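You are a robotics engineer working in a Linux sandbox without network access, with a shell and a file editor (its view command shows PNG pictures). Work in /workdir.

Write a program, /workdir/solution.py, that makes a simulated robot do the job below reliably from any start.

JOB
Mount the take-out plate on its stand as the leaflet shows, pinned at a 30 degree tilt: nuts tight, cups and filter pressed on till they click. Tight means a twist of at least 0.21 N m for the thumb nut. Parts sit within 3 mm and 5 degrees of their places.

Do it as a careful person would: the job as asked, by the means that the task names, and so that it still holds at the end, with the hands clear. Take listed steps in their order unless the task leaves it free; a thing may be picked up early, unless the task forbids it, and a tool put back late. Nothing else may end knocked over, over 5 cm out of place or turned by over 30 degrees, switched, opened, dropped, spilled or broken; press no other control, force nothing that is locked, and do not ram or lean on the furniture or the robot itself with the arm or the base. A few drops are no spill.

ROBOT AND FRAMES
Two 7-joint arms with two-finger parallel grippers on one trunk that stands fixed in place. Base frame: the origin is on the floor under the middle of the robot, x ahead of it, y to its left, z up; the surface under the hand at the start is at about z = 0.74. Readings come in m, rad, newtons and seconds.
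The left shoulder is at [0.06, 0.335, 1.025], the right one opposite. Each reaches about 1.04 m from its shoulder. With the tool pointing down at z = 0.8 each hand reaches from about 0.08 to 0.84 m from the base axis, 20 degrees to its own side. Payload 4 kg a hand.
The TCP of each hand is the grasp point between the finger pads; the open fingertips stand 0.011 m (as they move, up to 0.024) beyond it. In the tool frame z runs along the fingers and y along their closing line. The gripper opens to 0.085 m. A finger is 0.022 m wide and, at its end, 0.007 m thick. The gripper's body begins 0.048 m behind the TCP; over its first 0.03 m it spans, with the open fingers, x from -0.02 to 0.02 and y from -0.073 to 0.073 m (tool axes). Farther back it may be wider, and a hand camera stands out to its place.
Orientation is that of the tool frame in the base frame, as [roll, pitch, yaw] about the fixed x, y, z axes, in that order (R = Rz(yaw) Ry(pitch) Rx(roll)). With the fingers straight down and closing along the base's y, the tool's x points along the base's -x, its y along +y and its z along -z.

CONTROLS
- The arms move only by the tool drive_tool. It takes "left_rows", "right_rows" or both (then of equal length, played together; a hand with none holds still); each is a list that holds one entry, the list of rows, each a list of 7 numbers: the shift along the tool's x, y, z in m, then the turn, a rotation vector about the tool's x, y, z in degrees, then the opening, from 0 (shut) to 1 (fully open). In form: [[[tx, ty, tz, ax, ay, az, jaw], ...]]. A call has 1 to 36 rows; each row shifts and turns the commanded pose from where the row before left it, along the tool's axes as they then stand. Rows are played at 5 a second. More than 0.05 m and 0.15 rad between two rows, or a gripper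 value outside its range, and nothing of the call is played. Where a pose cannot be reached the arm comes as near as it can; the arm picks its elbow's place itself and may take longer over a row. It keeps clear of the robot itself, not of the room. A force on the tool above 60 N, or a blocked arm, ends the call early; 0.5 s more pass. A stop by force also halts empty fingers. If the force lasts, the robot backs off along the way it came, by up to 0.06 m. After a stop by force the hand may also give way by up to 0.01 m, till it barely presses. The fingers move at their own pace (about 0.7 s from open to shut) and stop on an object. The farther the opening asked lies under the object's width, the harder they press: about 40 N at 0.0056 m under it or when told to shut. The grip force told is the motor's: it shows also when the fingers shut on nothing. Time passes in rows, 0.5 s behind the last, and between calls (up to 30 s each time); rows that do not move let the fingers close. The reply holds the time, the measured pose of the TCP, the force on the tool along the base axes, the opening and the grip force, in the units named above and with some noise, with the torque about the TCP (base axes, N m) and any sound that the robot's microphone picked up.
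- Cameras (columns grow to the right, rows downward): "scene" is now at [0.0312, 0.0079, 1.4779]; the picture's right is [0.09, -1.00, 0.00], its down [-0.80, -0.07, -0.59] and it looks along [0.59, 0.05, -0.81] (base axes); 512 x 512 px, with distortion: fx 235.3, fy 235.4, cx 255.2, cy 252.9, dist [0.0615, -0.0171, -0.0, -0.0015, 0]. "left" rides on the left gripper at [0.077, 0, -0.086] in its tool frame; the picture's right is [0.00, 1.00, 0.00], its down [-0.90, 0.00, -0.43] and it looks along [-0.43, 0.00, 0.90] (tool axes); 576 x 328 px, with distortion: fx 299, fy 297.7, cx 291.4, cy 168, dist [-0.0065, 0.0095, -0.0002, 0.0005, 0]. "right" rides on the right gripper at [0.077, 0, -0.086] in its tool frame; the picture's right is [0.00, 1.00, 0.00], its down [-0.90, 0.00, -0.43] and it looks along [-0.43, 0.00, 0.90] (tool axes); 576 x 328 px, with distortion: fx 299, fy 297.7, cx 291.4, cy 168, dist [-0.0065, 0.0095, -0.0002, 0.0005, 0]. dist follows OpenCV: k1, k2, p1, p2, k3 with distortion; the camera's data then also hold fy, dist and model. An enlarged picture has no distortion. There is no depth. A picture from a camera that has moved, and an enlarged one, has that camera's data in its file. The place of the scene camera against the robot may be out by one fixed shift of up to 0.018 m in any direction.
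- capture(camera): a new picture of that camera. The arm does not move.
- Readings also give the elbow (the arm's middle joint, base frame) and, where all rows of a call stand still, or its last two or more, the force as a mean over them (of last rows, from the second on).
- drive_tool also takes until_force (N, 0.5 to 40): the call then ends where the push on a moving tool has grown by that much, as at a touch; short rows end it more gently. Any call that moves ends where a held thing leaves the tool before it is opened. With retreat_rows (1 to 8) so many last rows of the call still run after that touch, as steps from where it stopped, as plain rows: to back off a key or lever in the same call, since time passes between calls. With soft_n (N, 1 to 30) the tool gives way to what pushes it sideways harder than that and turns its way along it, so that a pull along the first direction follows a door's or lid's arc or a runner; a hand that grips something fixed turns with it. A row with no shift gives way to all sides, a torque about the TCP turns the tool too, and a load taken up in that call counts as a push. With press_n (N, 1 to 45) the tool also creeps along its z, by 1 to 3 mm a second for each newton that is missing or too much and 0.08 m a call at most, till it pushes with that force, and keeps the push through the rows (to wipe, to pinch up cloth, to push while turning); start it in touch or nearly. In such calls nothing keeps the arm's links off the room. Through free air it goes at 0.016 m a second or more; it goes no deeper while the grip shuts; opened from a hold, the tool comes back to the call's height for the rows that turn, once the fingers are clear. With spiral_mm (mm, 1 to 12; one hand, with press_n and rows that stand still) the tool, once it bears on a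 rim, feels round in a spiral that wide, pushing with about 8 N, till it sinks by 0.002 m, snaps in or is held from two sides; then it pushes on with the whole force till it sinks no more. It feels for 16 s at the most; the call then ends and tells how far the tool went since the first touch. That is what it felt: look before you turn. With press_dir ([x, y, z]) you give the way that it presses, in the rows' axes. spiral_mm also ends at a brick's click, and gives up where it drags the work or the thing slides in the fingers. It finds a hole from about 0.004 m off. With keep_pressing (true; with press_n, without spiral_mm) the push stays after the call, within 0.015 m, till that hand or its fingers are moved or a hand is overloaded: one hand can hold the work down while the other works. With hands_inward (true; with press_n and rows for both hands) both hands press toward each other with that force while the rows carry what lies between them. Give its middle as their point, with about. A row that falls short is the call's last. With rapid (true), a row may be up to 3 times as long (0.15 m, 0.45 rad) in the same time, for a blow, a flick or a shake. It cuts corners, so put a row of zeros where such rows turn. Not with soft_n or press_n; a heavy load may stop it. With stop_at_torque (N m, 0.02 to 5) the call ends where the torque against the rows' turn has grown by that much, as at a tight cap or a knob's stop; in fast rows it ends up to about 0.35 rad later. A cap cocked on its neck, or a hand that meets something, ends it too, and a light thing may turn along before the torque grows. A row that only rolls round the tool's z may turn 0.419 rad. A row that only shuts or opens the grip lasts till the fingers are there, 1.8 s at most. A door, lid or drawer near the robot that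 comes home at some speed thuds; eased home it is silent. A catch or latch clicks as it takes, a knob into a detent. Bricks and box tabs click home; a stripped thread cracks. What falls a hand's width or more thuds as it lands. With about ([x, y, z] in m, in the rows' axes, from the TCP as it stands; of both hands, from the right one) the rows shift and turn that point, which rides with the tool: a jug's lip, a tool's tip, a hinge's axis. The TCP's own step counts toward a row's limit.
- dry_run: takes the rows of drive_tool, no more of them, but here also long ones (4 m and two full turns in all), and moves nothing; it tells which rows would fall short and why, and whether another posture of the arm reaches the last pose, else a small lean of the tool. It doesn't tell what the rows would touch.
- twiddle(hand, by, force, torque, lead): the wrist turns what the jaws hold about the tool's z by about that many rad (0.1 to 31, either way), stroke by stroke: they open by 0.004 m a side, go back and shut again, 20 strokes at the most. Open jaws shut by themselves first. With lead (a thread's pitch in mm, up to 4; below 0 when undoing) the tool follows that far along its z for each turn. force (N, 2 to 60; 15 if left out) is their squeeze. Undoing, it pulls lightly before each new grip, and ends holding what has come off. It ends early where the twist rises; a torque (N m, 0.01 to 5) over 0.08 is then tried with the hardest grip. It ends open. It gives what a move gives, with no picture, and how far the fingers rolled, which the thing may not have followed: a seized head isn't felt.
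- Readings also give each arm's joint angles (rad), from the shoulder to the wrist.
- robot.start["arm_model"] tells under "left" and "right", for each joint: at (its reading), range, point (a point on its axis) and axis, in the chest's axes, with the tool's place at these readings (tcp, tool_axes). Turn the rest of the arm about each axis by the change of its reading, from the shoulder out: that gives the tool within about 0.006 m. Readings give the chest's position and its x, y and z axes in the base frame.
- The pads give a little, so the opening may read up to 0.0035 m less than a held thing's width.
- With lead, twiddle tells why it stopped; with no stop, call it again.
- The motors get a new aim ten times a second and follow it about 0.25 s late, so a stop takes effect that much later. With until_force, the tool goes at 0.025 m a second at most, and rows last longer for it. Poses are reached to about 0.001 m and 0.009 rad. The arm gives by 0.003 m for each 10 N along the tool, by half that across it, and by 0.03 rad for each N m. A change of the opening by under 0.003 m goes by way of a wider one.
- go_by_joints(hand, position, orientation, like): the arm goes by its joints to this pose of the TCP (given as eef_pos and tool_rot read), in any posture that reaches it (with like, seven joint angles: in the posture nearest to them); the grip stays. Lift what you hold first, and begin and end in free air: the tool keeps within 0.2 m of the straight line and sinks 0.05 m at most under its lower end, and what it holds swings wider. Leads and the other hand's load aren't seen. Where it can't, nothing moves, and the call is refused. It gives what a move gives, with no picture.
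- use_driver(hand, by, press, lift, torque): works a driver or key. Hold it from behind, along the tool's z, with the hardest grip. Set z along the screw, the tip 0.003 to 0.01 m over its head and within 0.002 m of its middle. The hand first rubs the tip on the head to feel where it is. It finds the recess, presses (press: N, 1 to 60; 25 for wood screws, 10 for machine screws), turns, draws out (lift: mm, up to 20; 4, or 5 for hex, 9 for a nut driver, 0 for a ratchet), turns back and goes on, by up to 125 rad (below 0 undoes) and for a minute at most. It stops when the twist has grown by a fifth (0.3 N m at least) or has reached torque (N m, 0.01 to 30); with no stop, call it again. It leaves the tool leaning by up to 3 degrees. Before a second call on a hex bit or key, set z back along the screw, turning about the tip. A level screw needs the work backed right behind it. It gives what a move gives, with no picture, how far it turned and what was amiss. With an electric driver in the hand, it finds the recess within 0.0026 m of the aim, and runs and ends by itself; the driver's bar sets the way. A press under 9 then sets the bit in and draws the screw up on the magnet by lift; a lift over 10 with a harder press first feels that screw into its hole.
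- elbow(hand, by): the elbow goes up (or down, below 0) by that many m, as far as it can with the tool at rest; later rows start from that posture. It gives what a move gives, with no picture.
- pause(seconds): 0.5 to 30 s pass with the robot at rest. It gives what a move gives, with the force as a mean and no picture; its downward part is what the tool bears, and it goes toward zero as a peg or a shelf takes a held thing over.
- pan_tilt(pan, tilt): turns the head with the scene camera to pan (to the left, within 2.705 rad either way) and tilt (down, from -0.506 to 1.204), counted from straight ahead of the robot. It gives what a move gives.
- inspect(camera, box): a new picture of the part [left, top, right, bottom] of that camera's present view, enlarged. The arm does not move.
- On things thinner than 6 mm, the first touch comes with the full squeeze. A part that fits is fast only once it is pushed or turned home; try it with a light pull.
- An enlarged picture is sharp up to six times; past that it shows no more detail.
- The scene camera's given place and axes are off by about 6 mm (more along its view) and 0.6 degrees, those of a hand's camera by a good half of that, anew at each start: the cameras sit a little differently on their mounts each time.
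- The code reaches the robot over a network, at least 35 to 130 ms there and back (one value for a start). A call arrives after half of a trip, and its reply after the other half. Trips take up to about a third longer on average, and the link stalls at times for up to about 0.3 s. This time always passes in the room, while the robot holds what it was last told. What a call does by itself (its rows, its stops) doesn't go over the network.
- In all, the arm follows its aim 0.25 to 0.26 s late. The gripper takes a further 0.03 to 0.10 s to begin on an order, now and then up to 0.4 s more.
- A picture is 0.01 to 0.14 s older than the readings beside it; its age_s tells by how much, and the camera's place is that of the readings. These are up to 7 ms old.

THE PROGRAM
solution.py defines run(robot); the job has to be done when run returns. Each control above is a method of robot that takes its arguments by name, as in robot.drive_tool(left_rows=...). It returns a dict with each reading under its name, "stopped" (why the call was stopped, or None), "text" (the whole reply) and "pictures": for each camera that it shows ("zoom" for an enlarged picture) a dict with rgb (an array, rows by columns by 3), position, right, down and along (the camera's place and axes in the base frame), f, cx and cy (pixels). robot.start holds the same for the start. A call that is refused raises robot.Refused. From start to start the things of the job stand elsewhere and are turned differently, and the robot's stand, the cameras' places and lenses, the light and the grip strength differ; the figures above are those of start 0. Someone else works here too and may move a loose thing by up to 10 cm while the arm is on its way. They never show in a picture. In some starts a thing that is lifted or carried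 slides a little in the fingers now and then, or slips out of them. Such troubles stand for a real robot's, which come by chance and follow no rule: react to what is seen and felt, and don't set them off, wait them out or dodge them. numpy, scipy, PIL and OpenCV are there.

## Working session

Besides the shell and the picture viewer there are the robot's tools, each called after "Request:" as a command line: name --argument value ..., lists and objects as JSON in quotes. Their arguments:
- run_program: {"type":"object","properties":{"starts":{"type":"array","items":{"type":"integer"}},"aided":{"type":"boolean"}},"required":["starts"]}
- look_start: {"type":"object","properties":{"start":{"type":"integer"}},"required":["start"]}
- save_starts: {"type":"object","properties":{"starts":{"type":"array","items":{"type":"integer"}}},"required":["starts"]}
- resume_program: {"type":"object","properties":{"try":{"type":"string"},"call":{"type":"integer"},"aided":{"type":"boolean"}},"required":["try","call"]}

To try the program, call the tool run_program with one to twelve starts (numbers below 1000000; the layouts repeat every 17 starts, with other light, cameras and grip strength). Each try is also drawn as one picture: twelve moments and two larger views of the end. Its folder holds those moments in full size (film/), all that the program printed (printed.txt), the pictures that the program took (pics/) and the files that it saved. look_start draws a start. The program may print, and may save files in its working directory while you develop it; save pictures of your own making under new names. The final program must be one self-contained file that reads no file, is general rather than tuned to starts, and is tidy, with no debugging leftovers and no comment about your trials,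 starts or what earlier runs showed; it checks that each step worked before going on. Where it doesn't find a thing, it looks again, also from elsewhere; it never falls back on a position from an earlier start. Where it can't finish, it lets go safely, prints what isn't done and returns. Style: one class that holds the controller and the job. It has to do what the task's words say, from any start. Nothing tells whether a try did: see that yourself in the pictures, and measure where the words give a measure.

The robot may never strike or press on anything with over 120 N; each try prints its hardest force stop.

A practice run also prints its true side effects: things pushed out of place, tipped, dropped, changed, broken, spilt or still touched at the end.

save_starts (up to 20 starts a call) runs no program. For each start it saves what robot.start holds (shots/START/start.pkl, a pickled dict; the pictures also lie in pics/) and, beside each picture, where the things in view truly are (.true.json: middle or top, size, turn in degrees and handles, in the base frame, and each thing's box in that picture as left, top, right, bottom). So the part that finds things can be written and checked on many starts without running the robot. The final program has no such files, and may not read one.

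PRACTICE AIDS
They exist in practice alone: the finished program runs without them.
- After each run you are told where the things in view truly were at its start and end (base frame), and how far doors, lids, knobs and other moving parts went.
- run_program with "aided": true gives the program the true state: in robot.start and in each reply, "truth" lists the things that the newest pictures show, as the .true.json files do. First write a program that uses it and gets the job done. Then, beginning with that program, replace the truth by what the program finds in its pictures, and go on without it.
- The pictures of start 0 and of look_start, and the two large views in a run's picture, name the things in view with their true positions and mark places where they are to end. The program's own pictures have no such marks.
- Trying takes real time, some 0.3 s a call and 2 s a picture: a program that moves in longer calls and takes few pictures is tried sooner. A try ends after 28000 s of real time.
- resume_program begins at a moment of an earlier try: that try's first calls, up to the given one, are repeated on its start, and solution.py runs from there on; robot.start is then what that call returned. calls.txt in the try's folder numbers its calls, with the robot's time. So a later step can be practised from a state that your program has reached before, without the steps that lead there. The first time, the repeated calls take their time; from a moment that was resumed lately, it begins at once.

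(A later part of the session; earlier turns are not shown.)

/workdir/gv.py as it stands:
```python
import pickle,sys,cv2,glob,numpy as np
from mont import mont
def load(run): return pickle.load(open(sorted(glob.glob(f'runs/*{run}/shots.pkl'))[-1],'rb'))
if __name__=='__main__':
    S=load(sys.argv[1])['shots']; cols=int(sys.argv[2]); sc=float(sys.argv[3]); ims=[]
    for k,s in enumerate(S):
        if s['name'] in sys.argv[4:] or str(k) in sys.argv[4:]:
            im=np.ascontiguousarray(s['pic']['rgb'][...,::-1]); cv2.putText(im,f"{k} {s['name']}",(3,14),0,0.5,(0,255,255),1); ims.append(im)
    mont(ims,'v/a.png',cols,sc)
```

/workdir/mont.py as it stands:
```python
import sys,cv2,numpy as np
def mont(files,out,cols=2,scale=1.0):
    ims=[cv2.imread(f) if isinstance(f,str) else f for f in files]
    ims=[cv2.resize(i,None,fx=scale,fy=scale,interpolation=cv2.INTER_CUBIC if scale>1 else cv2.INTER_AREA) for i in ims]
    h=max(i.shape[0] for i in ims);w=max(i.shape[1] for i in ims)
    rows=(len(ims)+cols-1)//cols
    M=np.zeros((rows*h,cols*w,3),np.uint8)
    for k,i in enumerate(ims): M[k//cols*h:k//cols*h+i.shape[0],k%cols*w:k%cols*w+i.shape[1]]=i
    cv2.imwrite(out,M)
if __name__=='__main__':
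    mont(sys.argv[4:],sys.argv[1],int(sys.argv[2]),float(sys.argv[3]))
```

Request:
run_program --starts '[0,1,2,4,5,7,8,9,10,12,13,16]' --aided true

```text
start 0: the program ran to its end; ended at 220 s after 111 calls; force stops 0; side effects: none; picture: runs/011_start0/film.png
truly, at the start (base frame, m): take-out plate middle [0.491, 0.375, 0.763], turned 102.0 degrees; locating dowel middle [0.438, -0.393, 0.757], turned 22.0 degrees; locating dowel middle [0.72, -0.21, 0.757], turned -126.0 degrees; index pin middle [0.507, -0.297, 0.75], turned 154.0 degrees; bellows cup middle [0.623, 0.387, 0.763], turned -90.0 degrees; bellows cup middle [0.734, 0.405, 0.75], turned 96.0 degrees; bellows cup middle [0.656, 0.307, 0.763], turned 101.0 degrees; bellows cup middle [0.808, 0.242, 0.753], turned 85.0 degrees; bellows cup middle [0.602, 0.225, 0.75], turned 9.0 degrees; bellows cup middle [0.693, 0.19, 0.753], turned 159.0 degrees; thumb nut middle [0.614, -0.265, 0.748], turned 172.0 degrees; thumb nut middle [0.726, -0.449, 0.748], turned -11.0 degrees; vacuum filter middle [0.541, -0.427, 0.754], turned -139.0 degrees; tilt cradle middle [0.6, 0.002, 0.833], turned to -0.0 degrees (shut 0.0, open 60.0); plate rest middle [0.504, 0.343, 0.746], turned -90.0 degrees
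truly, at the end (base frame, m): take-out plate middle [0.491, 0.375, 0.763], turned 102.0 degrees; locating dowel middle [0.438, -0.393, 0.757], turned 22.0 degrees; locating dowel middle [0.72, -0.21, 0.757], turned -126.0 degrees; index pin middle [0.507, -0.297, 0.75], turned 154.0 degrees; bellows cup middle [0.623, 0.387, 0.763], turned -90.0 degrees; bellows cup middle [0.734, 0.405, 0.75], turned 96.0 degrees; bellows cup middle [0.656, 0.307, 0.763], turned 101.0 degrees; bellows cup middle [0.808, 0.242, 0.753], turned 85.0 degrees; bellows cup middle [0.602, 0.225, 0.75], turned 9.0 degrees; bellows cup middle [0.693, 0.19, 0.753], turned 159.0 degrees; thumb nut middle [0.614, -0.265, 0.748], turned 172.0 degrees; thumb nut middle [0.726, -0.449, 0.748], turned -11.0 degrees; vacuum filter middle [0.541, -0.427, 0.754], turned -139.0 degrees
truly, parts that move: tilt cradle turns from 0 (shut) to 60 (open) degrees: -0 at the start, -0 to -0 on the way, -0 at the end

start 1: the program ran to its end; ended at 210 s after 107 calls; force stops 0; side effects: none; picture: runs/011_start1/film.png
truly, at the start (base frame, m): take-out plate middle [0.393, 0.389, 0.762], turned 91.0 degrees; locating dowel middle [0.678, -0.211, 0.757], turned -74.0 degrees; locating dowel middle [0.538, -0.253, 0.757], turned 62.0 degrees; index pin middle [0.435, -0.26, 0.75], turned -174.0 degrees; bellows cup middle [0.61, 0.477, 0.753], turned 99.0 degrees; bellows cup middle [0.673, 0.427, 0.753], turned 40.0 degrees; bellows cup middle [0.52, 0.375, 0.753], turned -139.0 degrees; bellows cup middle [0.689, 0.354, 0.753], turned 176.0 degrees; bellows cup middle [0.517, 0.284, 0.753], turned 125.0 degrees; bellows cup middle [0.635, 0.26, 0.763], turned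 -90.0 degrees; thumb nut middle [0.482, -0.392, 0.748], turned -78.0 degrees; thumb nut middle [0.597, -0.477, 0.748], turned 10.0 degrees; vacuum filter middle [0.447, -0.445, 0.754], turned -91.0 degrees; plate rest middle [0.435, 0.33, 0.746], turned -90.0 degrees; tilt cradle middle [0.55, 0.002, 0.833], turned to -0.0 degrees (shut 0.0, open 60.0); cup board middle [0.605, 0.32, 0.749], turned -90.0 degrees
truly, at the end (base frame, m): take-out plate middle [0.393, 0.389, 0.762], turned 91.0 degrees; locating dowel middle [0.678, -0.211, 0.757], turned -74.0 degrees; locating dowel middle [0.538, -0.253, 0.757], turned 62.0 degrees; index pin middle [0.435, -0.26, 0.75], turned -174.0 degrees; bellows cup middle [0.61, 0.477, 0.753], turned 99.0 degrees; bellows cup middle [0.673, 0.427, 0.753], turned 40.0 degrees; bellows cup middle [0.52, 0.375, 0.753], turned -139.0 degrees; bellows cup middle [0.689, 0.354, 0.753], turned 176.0 degrees; bellows cup middle [0.517, 0.284, 0.753], turned 125.0 degrees; bellows cup middle [0.635, 0.26, 0.763], turned -90.0 degrees; thumb nut middle [0.482, -0.392, 0.748], turned -78.0 degrees; thumb nut middle [0.597, -0.477, 0.748], turned 10.0 degrees; vacuum filter middle [0.447, -0.445, 0.754], turned -91.0 degrees
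truly, parts that move: tilt cradle turns from 0 (shut) to 60 (open) degrees: -0 at the start, -0 to -0 on the way, -0 at the end

start 2: the program crashed; ended at 130 s after 71 calls; force stops 0; side effects: none; picture: runs/011_start2/film.png
truly, at the start (base frame, m): take-out plate middle [0.607, -0.17, 0.763], turned -134.0 degrees; locating dowel middle [0.29, -0.888, 0.757], turned -179.0 degrees; index pin middle [0.319, -0.603, 0.75], turned 145.0 degrees; bellows cup middle [0.783, -0.13, 0.753], turned 14.0 degrees; bellows cup middle [0.797, -0.285, 0.763], turned 154.0 degrees; bellows cup middle [0.699, -0.428, 0.753], turned 52.0 degrees; bellows cup middle [0.823, -0.499, 0.753], turned 87.0 degrees; bellows cup middle [0.664, -0.454, 0.753], turned -15.0 degrees; bellows cup middle [0.726, -0.393, 0.763], turned 36.0 degrees; thumb nut middle [0.385, -0.743, 0.748], turned 145.0 degrees; vacuum filter middle [0.149, -0.603, 0.754], turned -122.0 degrees; tilt cradle middle [0.496, -0.494, 0.833], turned to -0.0 degrees (shut 0.0, open 60.0); plate rest middle [0.607, -0.17, 0.746], turned -134.0 degrees
truly, at the end (base frame, m): take-out plate middle [0.607, -0.17, 0.763], turned -134.0 degrees; locating dowel middle [0.128, -0.828, 0.757], turned 57.0 degrees; locating dowel middle [0.29, -0.888, 0.757], turned -179.0 degrees; index pin middle [0.319, -0.603, 0.75], turned 145.0 degrees; thumb nut middle [0.385, -0.743, 0.748], turned 145.0 degrees; thumb nut middle [0.205, -0.821, 0.748], turned -90.0 degrees; vacuum filter middle [0.149, -0.603, 0.754], turned -122.0 degrees; tilt cradle middle [0.496, -0.494, 0.833], turned to -0.0 degrees (shut 0.0, open 60.0); dowel holder middle [0.29, -0.785, 0.752], turned -135.0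 degrees
truly, parts that move: tilt cradle turns from 0 (shut) to 60 (open) degrees: -0 at the start, -0 to -0 on the way, -0 at the end
Traceback (most recent call last):
  File "solution.py", line 282, in command
    self.state = getattr(self.robot, control)(**arguments)
                 ~~~~~~~~~~~~~~~~~~~~~~~~~~~~^^^^^^^^^^^^^
Refused: it found no way there; nothing moved

The above exception was the direct cause of the following exception:

Traceback (most recent call last):
  File "solution.py", line 447, in run
    try: g.run()
         ~~~~~^^
  File "solution.py", line 430, in run
    T=s.look(carry(s.stand,(-10,0,118)),310,38,seen,[h])
  File "solution.py", line 418, in look
    s.use(h); s.travel(*o[h][1:]); return s.tool()@CAMERA_MOUNT
              ~~~~~~~~^^^^^^^^^^^
  File "solution.py", line 369, in travel
    self.go(tools[-1] if len(legs) > 1 else pose, legs.pop(0))
    ~~~~~~~^^^^^^^^^^^^^^^^^^^^^^^^^^^^^^^^^^^^^^^^^^^^^^^^^^^
  File "solution.py", line 303, in go
    stopped = self.command("go_by_joints", hand=self.hand, position=(pose[:3, 3] / 1000).tolist(),
  File "solution.py", line 407, in command
    t=s.state['time']; r=super().command(c,**a)
                         ~~~~~~~~~~~~~~~^^^^^^^
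  File "solution.py", line 284, in command
    raise RuntimeError(f"the robot refused a move ({refusal})") from refusal
RuntimeError: the robot refused a move (it found no way there; nothing moved)

start 4: the program ran to its end; ended at 222 s after 114 calls; force stops 0; side effects: none; picture: runs/011_start4/film.png
truly, at the start (base frame, m): take-out plate middle [0.359, 0.328, 0.763], turned -93.0 degrees; locating dowel middle [0.644, -0.245, 0.757], turned -136.0 degrees; locating dowel middle [0.402, -0.21, 0.757], turned 129.0 degrees; index pin middle [0.439, -0.222, 0.75], turned -171.0 degrees; bellows cup middle [0.54, 0.427, 0.763], turned -102.0 degrees; bellows cup middle [0.719, 0.416, 0.753], turned 23.0 degrees; bellows cup middle [0.552, 0.323, 0.763], turned -130.0 degrees; bellows cup middle [0.606, 0.335, 0.763], turned -84.0 degrees; bellows cup middle [0.487, 0.299, 0.763], turned 151.0 degrees; bellows cup middle [0.595, 0.22, 0.753], turned 157.0 degrees; thumb nut middle [0.56, -0.135, 0.748], turned -102.0 degrees; thumb nut middle [0.584, -0.405, 0.748], turned -92.0 degrees; vacuum filter middle [0.477, -0.399, 0.754], turned 8.0 degrees; tilt cradle middle [0.5, 0.052, 0.833], turned to -0.0 degrees (shut 0.0, open 60.0); plate rest middle [0.377, 0.338, 0.746], turned -95.0 degrees; cup board middle [0.557, 0.362, 0.749], turned -102.0 degrees
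truly, at the end (base frame, m): take-out plate middle [0.359, 0.328, 0.763], turned -93.0 degrees; locating dowel middle [0.402, -0.21, 0.757], turned 129.0 degrees; index pin middle [0.439, -0.222, 0.75], turned -171.0 degrees; bellows cup middle [0.54, 0.427, 0.763], turned -102.0 degrees; bellows cup middle [0.719, 0.416, 0.753], turned 23.0 degrees; bellows cup middle [0.552, 0.323, 0.763], turned -130.0 degrees; bellows cup middle [0.606, 0.335, 0.763], turned -84.0 degrees; bellows cup middle [0.487, 0.299, 0.763], turned 151.0 degrees; bellows cup middle [0.595, 0.22, 0.753], turned 157.0 degrees; thumb nut middle [0.584, -0.405, 0.748], turned -92.0 degrees; vacuum filter middle [0.477, -0.399, 0.754], turned 8.0 degrees
truly, parts that move: tilt cradle turns from 0 (shut) to 60 (open) degrees: -0 at the start, -0 to -0 on the way, -0 at the end

start 5: the program crashed; ended at 10 s after 6 calls; force stops 0; side effects: none; picture: runs/011_start5/film.png
truly, at the start (base frame, m): take-out plate middle [0.16, 0.605, 0.763], turned -21.0 degrees; locating dowel middle [0.477, 0.295, 0.757], turned 136.0 degrees; index pin middle [0.658, 0.286, 0.75], turned -91.0 degrees; bellows cup middle [0.256, 0.69, 0.753], turned 143.0 degrees; bellows cup middle [0.248, 0.858, 0.753], turned 30.0 degrees; bellows cup middle [0.308, 0.635, 0.753], turned -170.0 degrees; bellows cup middle [0.335, 0.738, 0.763], turned 92.0 degrees; bellows cup middle [0.361, 0.555, 0.753], turned -71.0 degrees; bellows cup middle [0.526, 0.711, 0.753], turned 172.0 degrees; thumb nut middle [0.693, 0.206, 0.748], turned 26.0 degrees; thumb nut middle [0.918, 0.232, 0.748], turned 151.0 degrees; vacuum filter middle [0.744, 0.098, 0.754], turned -161.0 degrees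; plate rest middle [0.168, 0.623, 0.746], turned -35.0 degrees; cup board middle [0.343, 0.725, 0.749], turned -45.0 degrees
truly, at the end (base frame, m): take-out plate middle [0.16, 0.605, 0.763], turned -21.0 degrees; locating dowel middle [0.712, 0.356, 0.757], turned 8.0 degrees; locating dowel middle [0.477, 0.295, 0.757], turned 136.0 degrees; index pin middle [0.658, 0.286, 0.75], turned -91.0 degrees; bellows cup middle [0.256, 0.69, 0.753], turned 143.0 degrees; bellows cup middle [0.248, 0.858, 0.753], turned 30.0 degrees; bellows cup middle [0.308, 0.635, 0.753], turned -170.0 degrees; bellows cup middle [0.335, 0.738, 0.763], turned 92.0 degrees; bellows cup middle [0.361, 0.555, 0.753], turned -71.0 degrees; bellows cup middle [0.526, 0.711, 0.753], turned 172.0 degrees; thumb nut middle [0.693, 0.206, 0.748], turned 26.0 degrees; thumb nut middle [0.918, 0.232, 0.748], turned 151.0 degrees; vacuum filter middle [0.744, 0.098, 0.754], turned -161.0 degrees; plate rest middle [0.168, 0.623, 0.746], turned -35.0 degrees; cup board middle [0.343, 0.725, 0.749], turned -45.0 degrees
Traceback (most recent call last):
  File "solution.py", line 447, in run
    try: g.run()
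         ~~~~~^^
  File "solution.py", line 422, in run
    c=[t for t in s.things.values() if t['name']=='tilt cradle'][0]
      ~~~~~~~~~~~~~~~~~~~~~~~~~~~~~~~~~~~~~~~~~~~~~~~~~~~~~~~~~~^^^
IndexError: list index out of range

start 7: the program ran to its end; ended at 228 s after 115 calls; force stops 0; side effects: none; picture: runs/011_start7/film.png
truly, at the start (base frame, m): take-out plate middle [0.475, 0.448, 0.763], turned -98.0 degrees; locating dowel middle [0.618, -0.146, 0.757], turned 175.0 degrees; locating dowel middle [0.806, -0.238, 0.757], turned 119.0 degrees; index pin middle [0.464, -0.097, 0.75], turned -160.0 degrees; bellows cup middle [0.634, 0.565, 0.753], turned -130.0 degrees; bellows cup middle [0.839, 0.464, 0.753], turned -60.0 degrees; bellows cup middle [0.592, 0.402, 0.763], turned 152.0 degrees; bellows cup middle [0.758, 0.439, 0.75], turned 73.0 degrees; bellows cup middle [0.629, 0.364, 0.763], turned 43.0 degrees; bellows cup middle [0.744, 0.348, 0.753], turned -56.0 degrees; thumb nut middle [0.558, -0.097, 0.748], turned 144.0 degrees; thumb nut middle [0.574, -0.241, 0.748], turned -3.0 degrees; vacuum filter middle [0.573, -0.312, 0.754], turned 4.0 degrees; plate rest middle [0.475, 0.448, 0.746], turned -98.0 degrees; cup board middle [0.638, 0.393, 0.749], turned -83.0 degrees; tilt cradle middle [0.6, 0.102, 0.833], turned to -0.0 degrees (shut 0.0, open 60.0)
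truly, at the end (base frame, m): take-out plate middle [0.475, 0.448, 0.763], turned -98.0 degrees; locating dowel middle [0.806, -0.238, 0.757], turned 119.0 degrees; index pin middle [0.464, -0.097, 0.75], turned -160.0 degrees; bellows cup middle [0.634, 0.565, 0.753], turned -130.0 degrees; bellows cup middle [0.839, 0.464, 0.753], turned -60.0 degrees; bellows cup middle [0.592, 0.402, 0.763], turned 152.0 degrees; bellows cup middle [0.758, 0.439, 0.75], turned 73.0 degrees; bellows cup middle [0.629, 0.364, 0.763], turned 43.0 degrees; bellows cup middle [0.744, 0.348, 0.753], turned -56.0 degrees; thumb nut middle [0.558, -0.097, 0.748], turned 144.0 degrees; thumb nut middle [0.574, -0.241, 0.748], turned -3.0 degrees; vacuum filter middle [0.573, -0.312, 0.754], turned 4.0 degrees
truly, parts that move: tilt cradle turns from 0 (shut) to 60 (open) degrees: -0 at the start, -0 to -0 on the way, -0 at the end

start 8: the program ran to its end; ended at 186 s after 107 calls; force stops 0; side effects: none; picture: runs/011_start8/film.png
truly, at the start (base frame, m): take-out plate middle [0.283, 0.351, 0.763], turned -86.0 degrees; locating dowel middle [0.353, -0.423, 0.757], turned -130.0 degrees; index pin middle [0.26, -0.228, 0.75], turned 177.0 degrees; bellows cup middle [0.422, 0.452, 0.753], turned -180.0 degrees; bellows cup middle [0.558, 0.36, 0.753], turned -122.0 degrees; bellows cup middle [0.37, 0.284, 0.753], turned 74.0 degrees; bellows cup middle [0.5, 0.316, 0.763], turned 37.0 degrees; bellows cup middle [0.411, 0.273, 0.763], turned -172.0 degrees; bellows cup middle [0.571, 0.205, 0.753], turned 41.0 degrees; thumb nut middle [0.335, -0.231, 0.748], turned 9.0 degrees; thumb nut middle [0.393, -0.347, 0.748], turned -118.0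 degrees; vacuum filter middle [0.383, -0.225, 0.754], turned 95.0 degrees; tilt cradle middle [0.4, 0.002, 0.833], turned to -0.0 degrees (shut 0.0, open 60.0); cup board middle [0.455, 0.32, 0.749], turned -90.0 degrees; leaflet middle [0.724, -0.072, 0.873], turned -101.0 degrees; dowel holder middle [0.46, -0.35, 0.752], turned -90.0 degrees
truly, at the end (base frame, m): take-out plate middle [0.283, 0.351, 0.763], turned -86.0 degrees; locating dowel middle [0.238, -0.045, 0.757], turned -80.0 degrees; locating dowel middle [0.353, -0.423, 0.757], turned -130.0 degrees; index pin middle [0.26, -0.228, 0.75], turned 177.0 degrees; bellows cup middle [0.422, 0.452, 0.753], turned -180.0 degrees; bellows cup middle [0.558, 0.36, 0.753], turned -122.0 degrees; bellows cup middle [0.37, 0.284, 0.753], turned 74.0 degrees; bellows cup middle [0.5, 0.316, 0.763], turned 37.0 degrees; bellows cup middle [0.411, 0.273, 0.763], turned -172.0 degrees; bellows cup middle [0.571, 0.205, 0.753], turned 41.0 degrees; thumb nut middle [0.335, -0.231, 0.748], turned 9.0 degrees; thumb nut middle [0.393, -0.347, 0.748], turned -118.0 degrees; vacuum filter middle [0.383, -0.225, 0.754], turned 95.0 degrees
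truly, parts that move: tilt cradle turns from 0 (shut) to 60 (open) degrees: -0 at the start, -0 to -0 on the way, -0 at the end

start 9: the program ran to its end; ended at 204 s after 105 calls; force stops 0; side effects: none; picture: runs/011_start9/film.png
truly, at the start (base frame, m): take-out plate middle [0.461, 0.352, 0.761], turned -111.0 degrees; locating dowel middle [0.647, -0.126, 0.757], turned 68.0 degrees; locating dowel middle [0.492, -0.007, 0.757], turned 116.0 degrees; index pin middle [0.482, -0.152, 0.75], turned -160.0 degrees; bellows cup middle [0.623, 0.5, 0.763], turned 120.0 degrees; bellows cup middle [0.845, 0.445, 0.753], turned 42.0 degrees; bellows cup middle [0.585, 0.427, 0.763], turned 144.0 degrees; bellows cup middle [0.817, 0.367, 0.753], turned -90.0 degrees; bellows cup middle [0.778, 0.223, 0.753], turned -22.0 degrees; bellows cup middle [0.703, 0.236, 0.753], turned -125.0 degrees; thumb nut middle [0.464, -0.223, 0.748], turned -51.0 degrees; thumb nut middle [0.554, -0.237, 0.748], turned 52.0 degrees; vacuum filter middle [0.558, -0.373, 0.754], turned 168.0 degrees; tilt cradle middle [0.6, 0.102, 0.833], turned to -0.0 degrees (shut 0.0, open 60.0); plate rest middle [0.474, 0.393, 0.746], turned -102.0 degrees; cup board middle [0.642, 0.43, 0.749], turned -85.0 degrees
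truly, at the end (base frame, m): take-out plate middle [0.461, 0.352, 0.761], turned -111.0 degrees; index pin middle [0.482, -0.152, 0.75], turned -160.0 degrees; bellows cup middle [0.623, 0.5, 0.763], turned 120.0 degrees; bellows cup middle [0.845, 0.445, 0.753], turned 42.0 degrees; bellows cup middle [0.585, 0.427, 0.763], turned 144.0 degrees; bellows cup middle [0.817, 0.367, 0.753], turned -90.0 degrees; bellows cup middle [0.778, 0.223, 0.753], turned -22.0 degrees; bellows cup middle [0.703, 0.236, 0.753], turned -125.0 degrees; thumb nut middle [0.464, -0.223, 0.748], turned -51.0 degrees; thumb nut middle [0.554, -0.237, 0.748], turned 52.0 degrees; vacuum filter middle [0.558, -0.373, 0.754], turned 168.0 degrees
truly, parts that move: tilt cradle turns from 0 (shut) to 60 (open) degrees: -0 at the start, -0 to -0 on the way, -0 at the end

start 10: the program ran to its end; ended at 230 s after 112 calls; force stops 0; side effects: none; picture: runs/011_start10/film.png
truly, at the start (base frame, m): take-out plate middle [0.502, 0.367, 0.763], turned -83.0 degrees; locating dowel middle [0.601, -0.417, 0.757], turned -148.0 degrees; locating dowel middle [0.712, -0.174, 0.757], turned -123.0 degrees; index pin middle [0.598, -0.237, 0.75], turned -141.0 degrees; bellows cup middle [0.623, 0.409, 0.763], turned -72.0 degrees; bellows cup middle [0.691, 0.482, 0.75], turned -146.0 degrees; bellows cup middle [0.635, 0.365, 0.763], turned 42.0 degrees; bellows cup middle [0.802, 0.276, 0.753], turned -58.0 degrees; bellows cup middle [0.718, 0.128, 0.753], turned -129.0 degrees; bellows cup middle [0.709, 0.045, 0.753], turned 131.0 degrees; thumb nut middle [0.535, -0.219, 0.748], turned 11.0 degrees; thumb nut middle [0.667, -0.215, 0.748],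 turned -151.0 degrees; vacuum filter middle [0.518, -0.345, 0.754], turned -1.0 degrees; tilt cradle middle [0.6, 0.002, 0.833], turned to -0.0 degrees (shut 0.0, open 60.0); plate rest middle [0.475, 0.343, 0.746], turned -81.0 degrees; dowel holder middle [0.66, -0.35, 0.752], turned -90.0 degrees
truly, at the end (base frame, m): take-out plate middle [0.502, 0.367, 0.763], turned -83.0 degrees; locating dowel middle [0.601, -0.417, 0.757], turned -148.0 degrees; index pin middle [0.598, -0.237, 0.75], turned -141.0 degrees; bellows cup middle [0.623, 0.409, 0.763], turned -72.0 degrees; bellows cup middle [0.691, 0.482, 0.75], turned -146.0 degrees; bellows cup middle [0.635, 0.365, 0.763], turned 42.0 degrees; bellows cup middle [0.802, 0.276, 0.753], turned -58.0 degrees; bellows cup middle [0.718, 0.128, 0.753], turned -129.0 degrees; bellows cup middle [0.709, 0.045, 0.753], turned 131.0 degrees; thumb nut middle [0.535, -0.219, 0.748], turned 11.0 degrees; thumb nut middle [0.667, -0.215, 0.748], turned -151.0 degrees; vacuum filter middle [0.518, -0.345, 0.754], turned -1.0 degrees
truly, parts that move: tilt cradle turns from 0 (shut) to 60 (open) degrees: -0 at the start, -0 to -0 on the way, -0 at the end

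start 12: the program ran to its end; ended at 238 s after 119 calls; force stops 0; side effects: none; picture: runs/011_start12/film.png
truly, at the start (base frame, m): take-out plate middle [0.39, 0.317, 0.763], turned -101.0 degrees; locating dowel middle [0.7, -0.331, 0.757], turned 3.0 degrees; locating dowel middle [0.648, -0.019, 0.757], turned 23.0 degrees; index pin middle [0.427, -0.184, 0.75], turned -146.0 degrees; bellows cup middle [0.489, 0.374, 0.75], turned -83.0 degrees; bellows cup middle [0.573, 0.509, 0.75], turned 167.0 degrees; bellows cup middle [0.564, 0.355, 0.763], turned 159.0 degrees; bellows cup middle [0.705, 0.321, 0.753], turned -117.0 degrees; bellows cup middle [0.576, 0.287, 0.763], turned 13.0 degrees; bellows cup middle [0.709, 0.25, 0.753], turned -46.0 degrees; thumb nut middle [0.6, -0.151, 0.748], turned -108.0 degrees; thumb nut middle [0.499, -0.443, 0.748], turned 178.0 degrees; vacuum filter middle [0.465, -0.349, 0.754], turned -55.0 degrees; tilt cradle middle [0.55, 0.052, 0.833], turned to -0.0 degrees (shut 0.0, open 60.0); plate rest middle [0.405, 0.296, 0.746], turned -91.0 degrees; dowel holder middle [0.61, -0.3, 0.752], turned -90.0 degrees
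truly, at the end (base frame, m): take-out plate middle [0.39, 0.317, 0.763], turned -101.0 degrees; locating dowel middle [0.7, -0.331, 0.757], turned 3.0 degrees; locating dowel middle [0.648, -0.019, 0.757], turned 23.0 degrees; index pin middle [0.427, -0.184, 0.75], turned -146.0 degrees; bellows cup middle [0.489, 0.374, 0.75], turned -83.0 degrees; bellows cup middle [0.573, 0.509, 0.75], turned 167.0 degrees; bellows cup middle [0.564, 0.355, 0.763], turned 159.0 degrees; bellows cup middle [0.705, 0.321, 0.753], turned -117.0 degrees; bellows cup middle [0.576, 0.287, 0.763], turned 13.0 degrees; bellows cup middle [0.709, 0.25, 0.753], turned -46.0 degrees; thumb nut middle [0.6, -0.151, 0.748], turned -108.0 degrees; thumb nut middle [0.499, -0.443, 0.748], turned 178.0 degrees; vacuum filter middle [0.465, -0.349, 0.754], turned -55.0 degrees
truly, parts that move: tilt cradle turns from 0 (shut) to 60 (open) degrees: -0 at the start, -0 to -0 on the way, -0 at the end

start 13: the program ran to its end; ended at 195 s after 110 calls; force stops 0; side effects: none; picture: runs/011_start13/film.png
truly, at the start (base frame, m): take-out plate middle [0.666, -0.113, 0.763], turned -136.0 degrees; locating dowel middle [0.536, -0.602, 0.757], turned 120.0 degrees; locating dowel middle [0.49, -0.661, 0.757], turned -50.0 degrees; index pin middle [0.31, -0.596, 0.75], turned 125.0 degrees; bellows cup middle [0.791, -0.103, 0.753], turned 42.0 degrees; bellows cup middle [0.893, -0.403, 0.753], turned 56.0 degrees; bellows cup middle [0.773, -0.178, 0.753], turned -60.0 degrees; bellows cup middle [0.865, -0.382, 0.75], turned 40.0 degrees; bellows cup middle [0.672, -0.27, 0.753], turned -43.0 degrees; bellows cup middle [0.775, -0.358, 0.763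], turned 38.0 degrees; thumb nut middle [0.204, -0.551, 0.748], turned -70.0 degrees; vacuum filter middle [0.213, -0.639, 0.754], turned 73.0 degrees; tilt cradle middle [0.532, -0.459, 0.833], turned to -0.0 degrees (shut 0.0, open 60.0); dowel holder middle [0.325, -0.75, 0.752], turned -135.0 degrees; plate rest middle [0.666, -0.113, 0.746], turned -136.0 degrees
truly, at the end (base frame, m): take-out plate middle [0.666, -0.113, 0.763], turned -136.0 degrees; locating dowel middle [0.536, -0.602, 0.757], turned 120.0 degrees; locating dowel middle [0.49, -0.661, 0.757], turned -50.0 degrees; index pin middle [0.31, -0.596, 0.75], turned 125.0 degrees; bellows cup middle [0.791, -0.103, 0.753], turned 42.0 degrees; bellows cup middle [0.893, -0.403, 0.753], turned 56.0 degrees; bellows cup middle [0.773, -0.178, 0.753], turned -60.0 degrees; bellows cup middle [0.865, -0.382, 0.75], turned 40.0 degrees; bellows cup middle [0.672, -0.27, 0.753], turned -43.0 degrees; bellows cup middle [0.775, -0.358, 0.763], turned 38.0 degrees; thumb nut middle [0.204, -0.551, 0.748], turned -70.0 degrees; thumb nut middle [0.071, -0.674, 0.748], turned 123.0 degrees; vacuum filter middle [0.213, -0.639, 0.754], turned 73.0 degrees; dowel holder middle [0.325, -0.75, 0.752], turned -135.0 degrees
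truly, parts that move: tilt cradle turns from 0 (shut) to 60 (open) degrees: -0 at the start, -0 to -0 on the way, -0 at the end

start 16: the program ran to its end; ended at 227 s after 114 calls; force stops 0; side effects: none; picture: runs/011_start16/film.png
truly, at the start (base frame, m): take-out plate middle [0.457, 0.283, 0.763], turned -92.0 degrees; locating dowel middle [0.576, -0.3, 0.757], turned -2.0 degrees; locating dowel middle [0.646, -0.255, 0.757], turned -153.0 degrees; index pin middle [0.53, -0.211, 0.75], turned 151.0 degrees; bellows cup middle [0.694, 0.445, 0.753], turned -61.0 degrees; bellows cup middle [0.881, 0.382, 0.753], turned -119.0 degrees; bellows cup middle [0.586, 0.269, 0.763], turned -77.0 degrees; bellows cup middle [0.588, 0.342, 0.763], turned 18.0 degrees; bellows cup middle [0.599, 0.21, 0.763], turned -77.0 degrees; bellows cup middle [0.707, 0.223, 0.75], turned 111.0 degrees; thumb nut middle [0.568, -0.373, 0.748], turned -180.0 degrees; thumb nut middle [0.6, -0.424, 0.748], turned -117.0 degrees; vacuum filter middle [0.487, -0.417, 0.754], turned 49.0 degrees; plate rest middle [0.457, 0.283, 0.746], turned -92.0 degrees; cup board middle [0.615, 0.275, 0.749], turned -77.0 degrees; tilt cradle middle [0.6, 0.002, 0.833], turned to -0.0 degrees (shut 0.0, open 60.0)
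truly, at the end (base frame, m): take-out plate middle [0.457, 0.283, 0.763], turned -92.0 degrees; locating dowel middle [0.576, -0.3, 0.757], turned -2.0 degrees; locating dowel middle [0.646, -0.255, 0.757], turned -153.0 degrees; index pin middle [0.53, -0.211, 0.75], turned 151.0 degrees; bellows cup middle [0.694, 0.445, 0.753], turned -61.0 degrees; bellows cup middle [0.881, 0.382, 0.753], turned -119.0 degrees; bellows cup middle [0.586, 0.269, 0.763], turned -77.0 degrees; bellows cup middle [0.588, 0.342, 0.763], turned 18.0 degrees; bellows cup middle [0.599, 0.21, 0.763], turned -77.0 degrees; bellows cup middle [0.707, 0.223, 0.75], turned 111.0 degrees; thumb nut middle [0.568, -0.373, 0.748], turned -180.0 degrees; thumb nut middle [0.6, -0.424, 0.748], turned -117.0 degrees; vacuum filter middle [0.487, -0.417, 0.754], turned 49.0 degrees
truly, parts that move: tilt cradle turns from 0 (shut) to 60 (open) degrees: -0 at the start, -0 to -0 on the way, -0 at the end
```

```bash
cd /workdir; tail -8 runs/011_start2/log.txt; tail -3 runs/011_start2/calls.txt | cut -c1-400; python - <<'EOF'
from gv import *
ims=[]
for k in (0,1,2,4,5,7,8,9,10,11,13,14):
    S=load(f'_start{k}')['shots']; ims.append(np.ascontiguousarray(S[1]['pic']['rgb'][...,::-1]))
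mont(ims,'v/a.png',4,0.8)
EOF
```

```text
go_by_joints left 111.5 3.8 [-0.03  0.   -0.05 -0.    0.03 -0.   -0.02] [-0.06  0.53 -0.03  1.02 -0.04  1.32  1.95] None
go_by_joints left 115.3 3.8 [-0.02  0.   -0.06 -0.01  0.07  0.   -0.02] [ 1.07  0.94 -0.06  0.6  -0.06  1.05  1.67] None
look [ 488. -488.  858.] {'left': np.float64(0.7)}
go_by_joints left 121.7 6.4 [-0.01  0.   -0.01 -0.01  0.01  0.    0.  ] [ 0.83  0.92 -0.01  0.79 -0.56  0.83 -0.21] None
look [ 488. -488.  858.] {'left': np.float64(2.6)}
go_by_joints left 127.2 5.5 [ 0.    0.    0.01 -0.   -0.02  0.01  0.01] [ 0.93  0.75  0.01  1.22 -0.44  0.52 -1.79] None
look [ 488. -488.  858.] {'left': np.float64(3.0)}
go_by_joints left 130.1 2.9 [ 0.01 -0.    0.03  0.01 -0.03 -0.01  0.02] [ 1.2   0.86  0.02  0.8   0.2   0.94 -1.15] None
68 127.2 s go_by_joints
69 127.3 s capture
70 130.1 s go_by_joints
```

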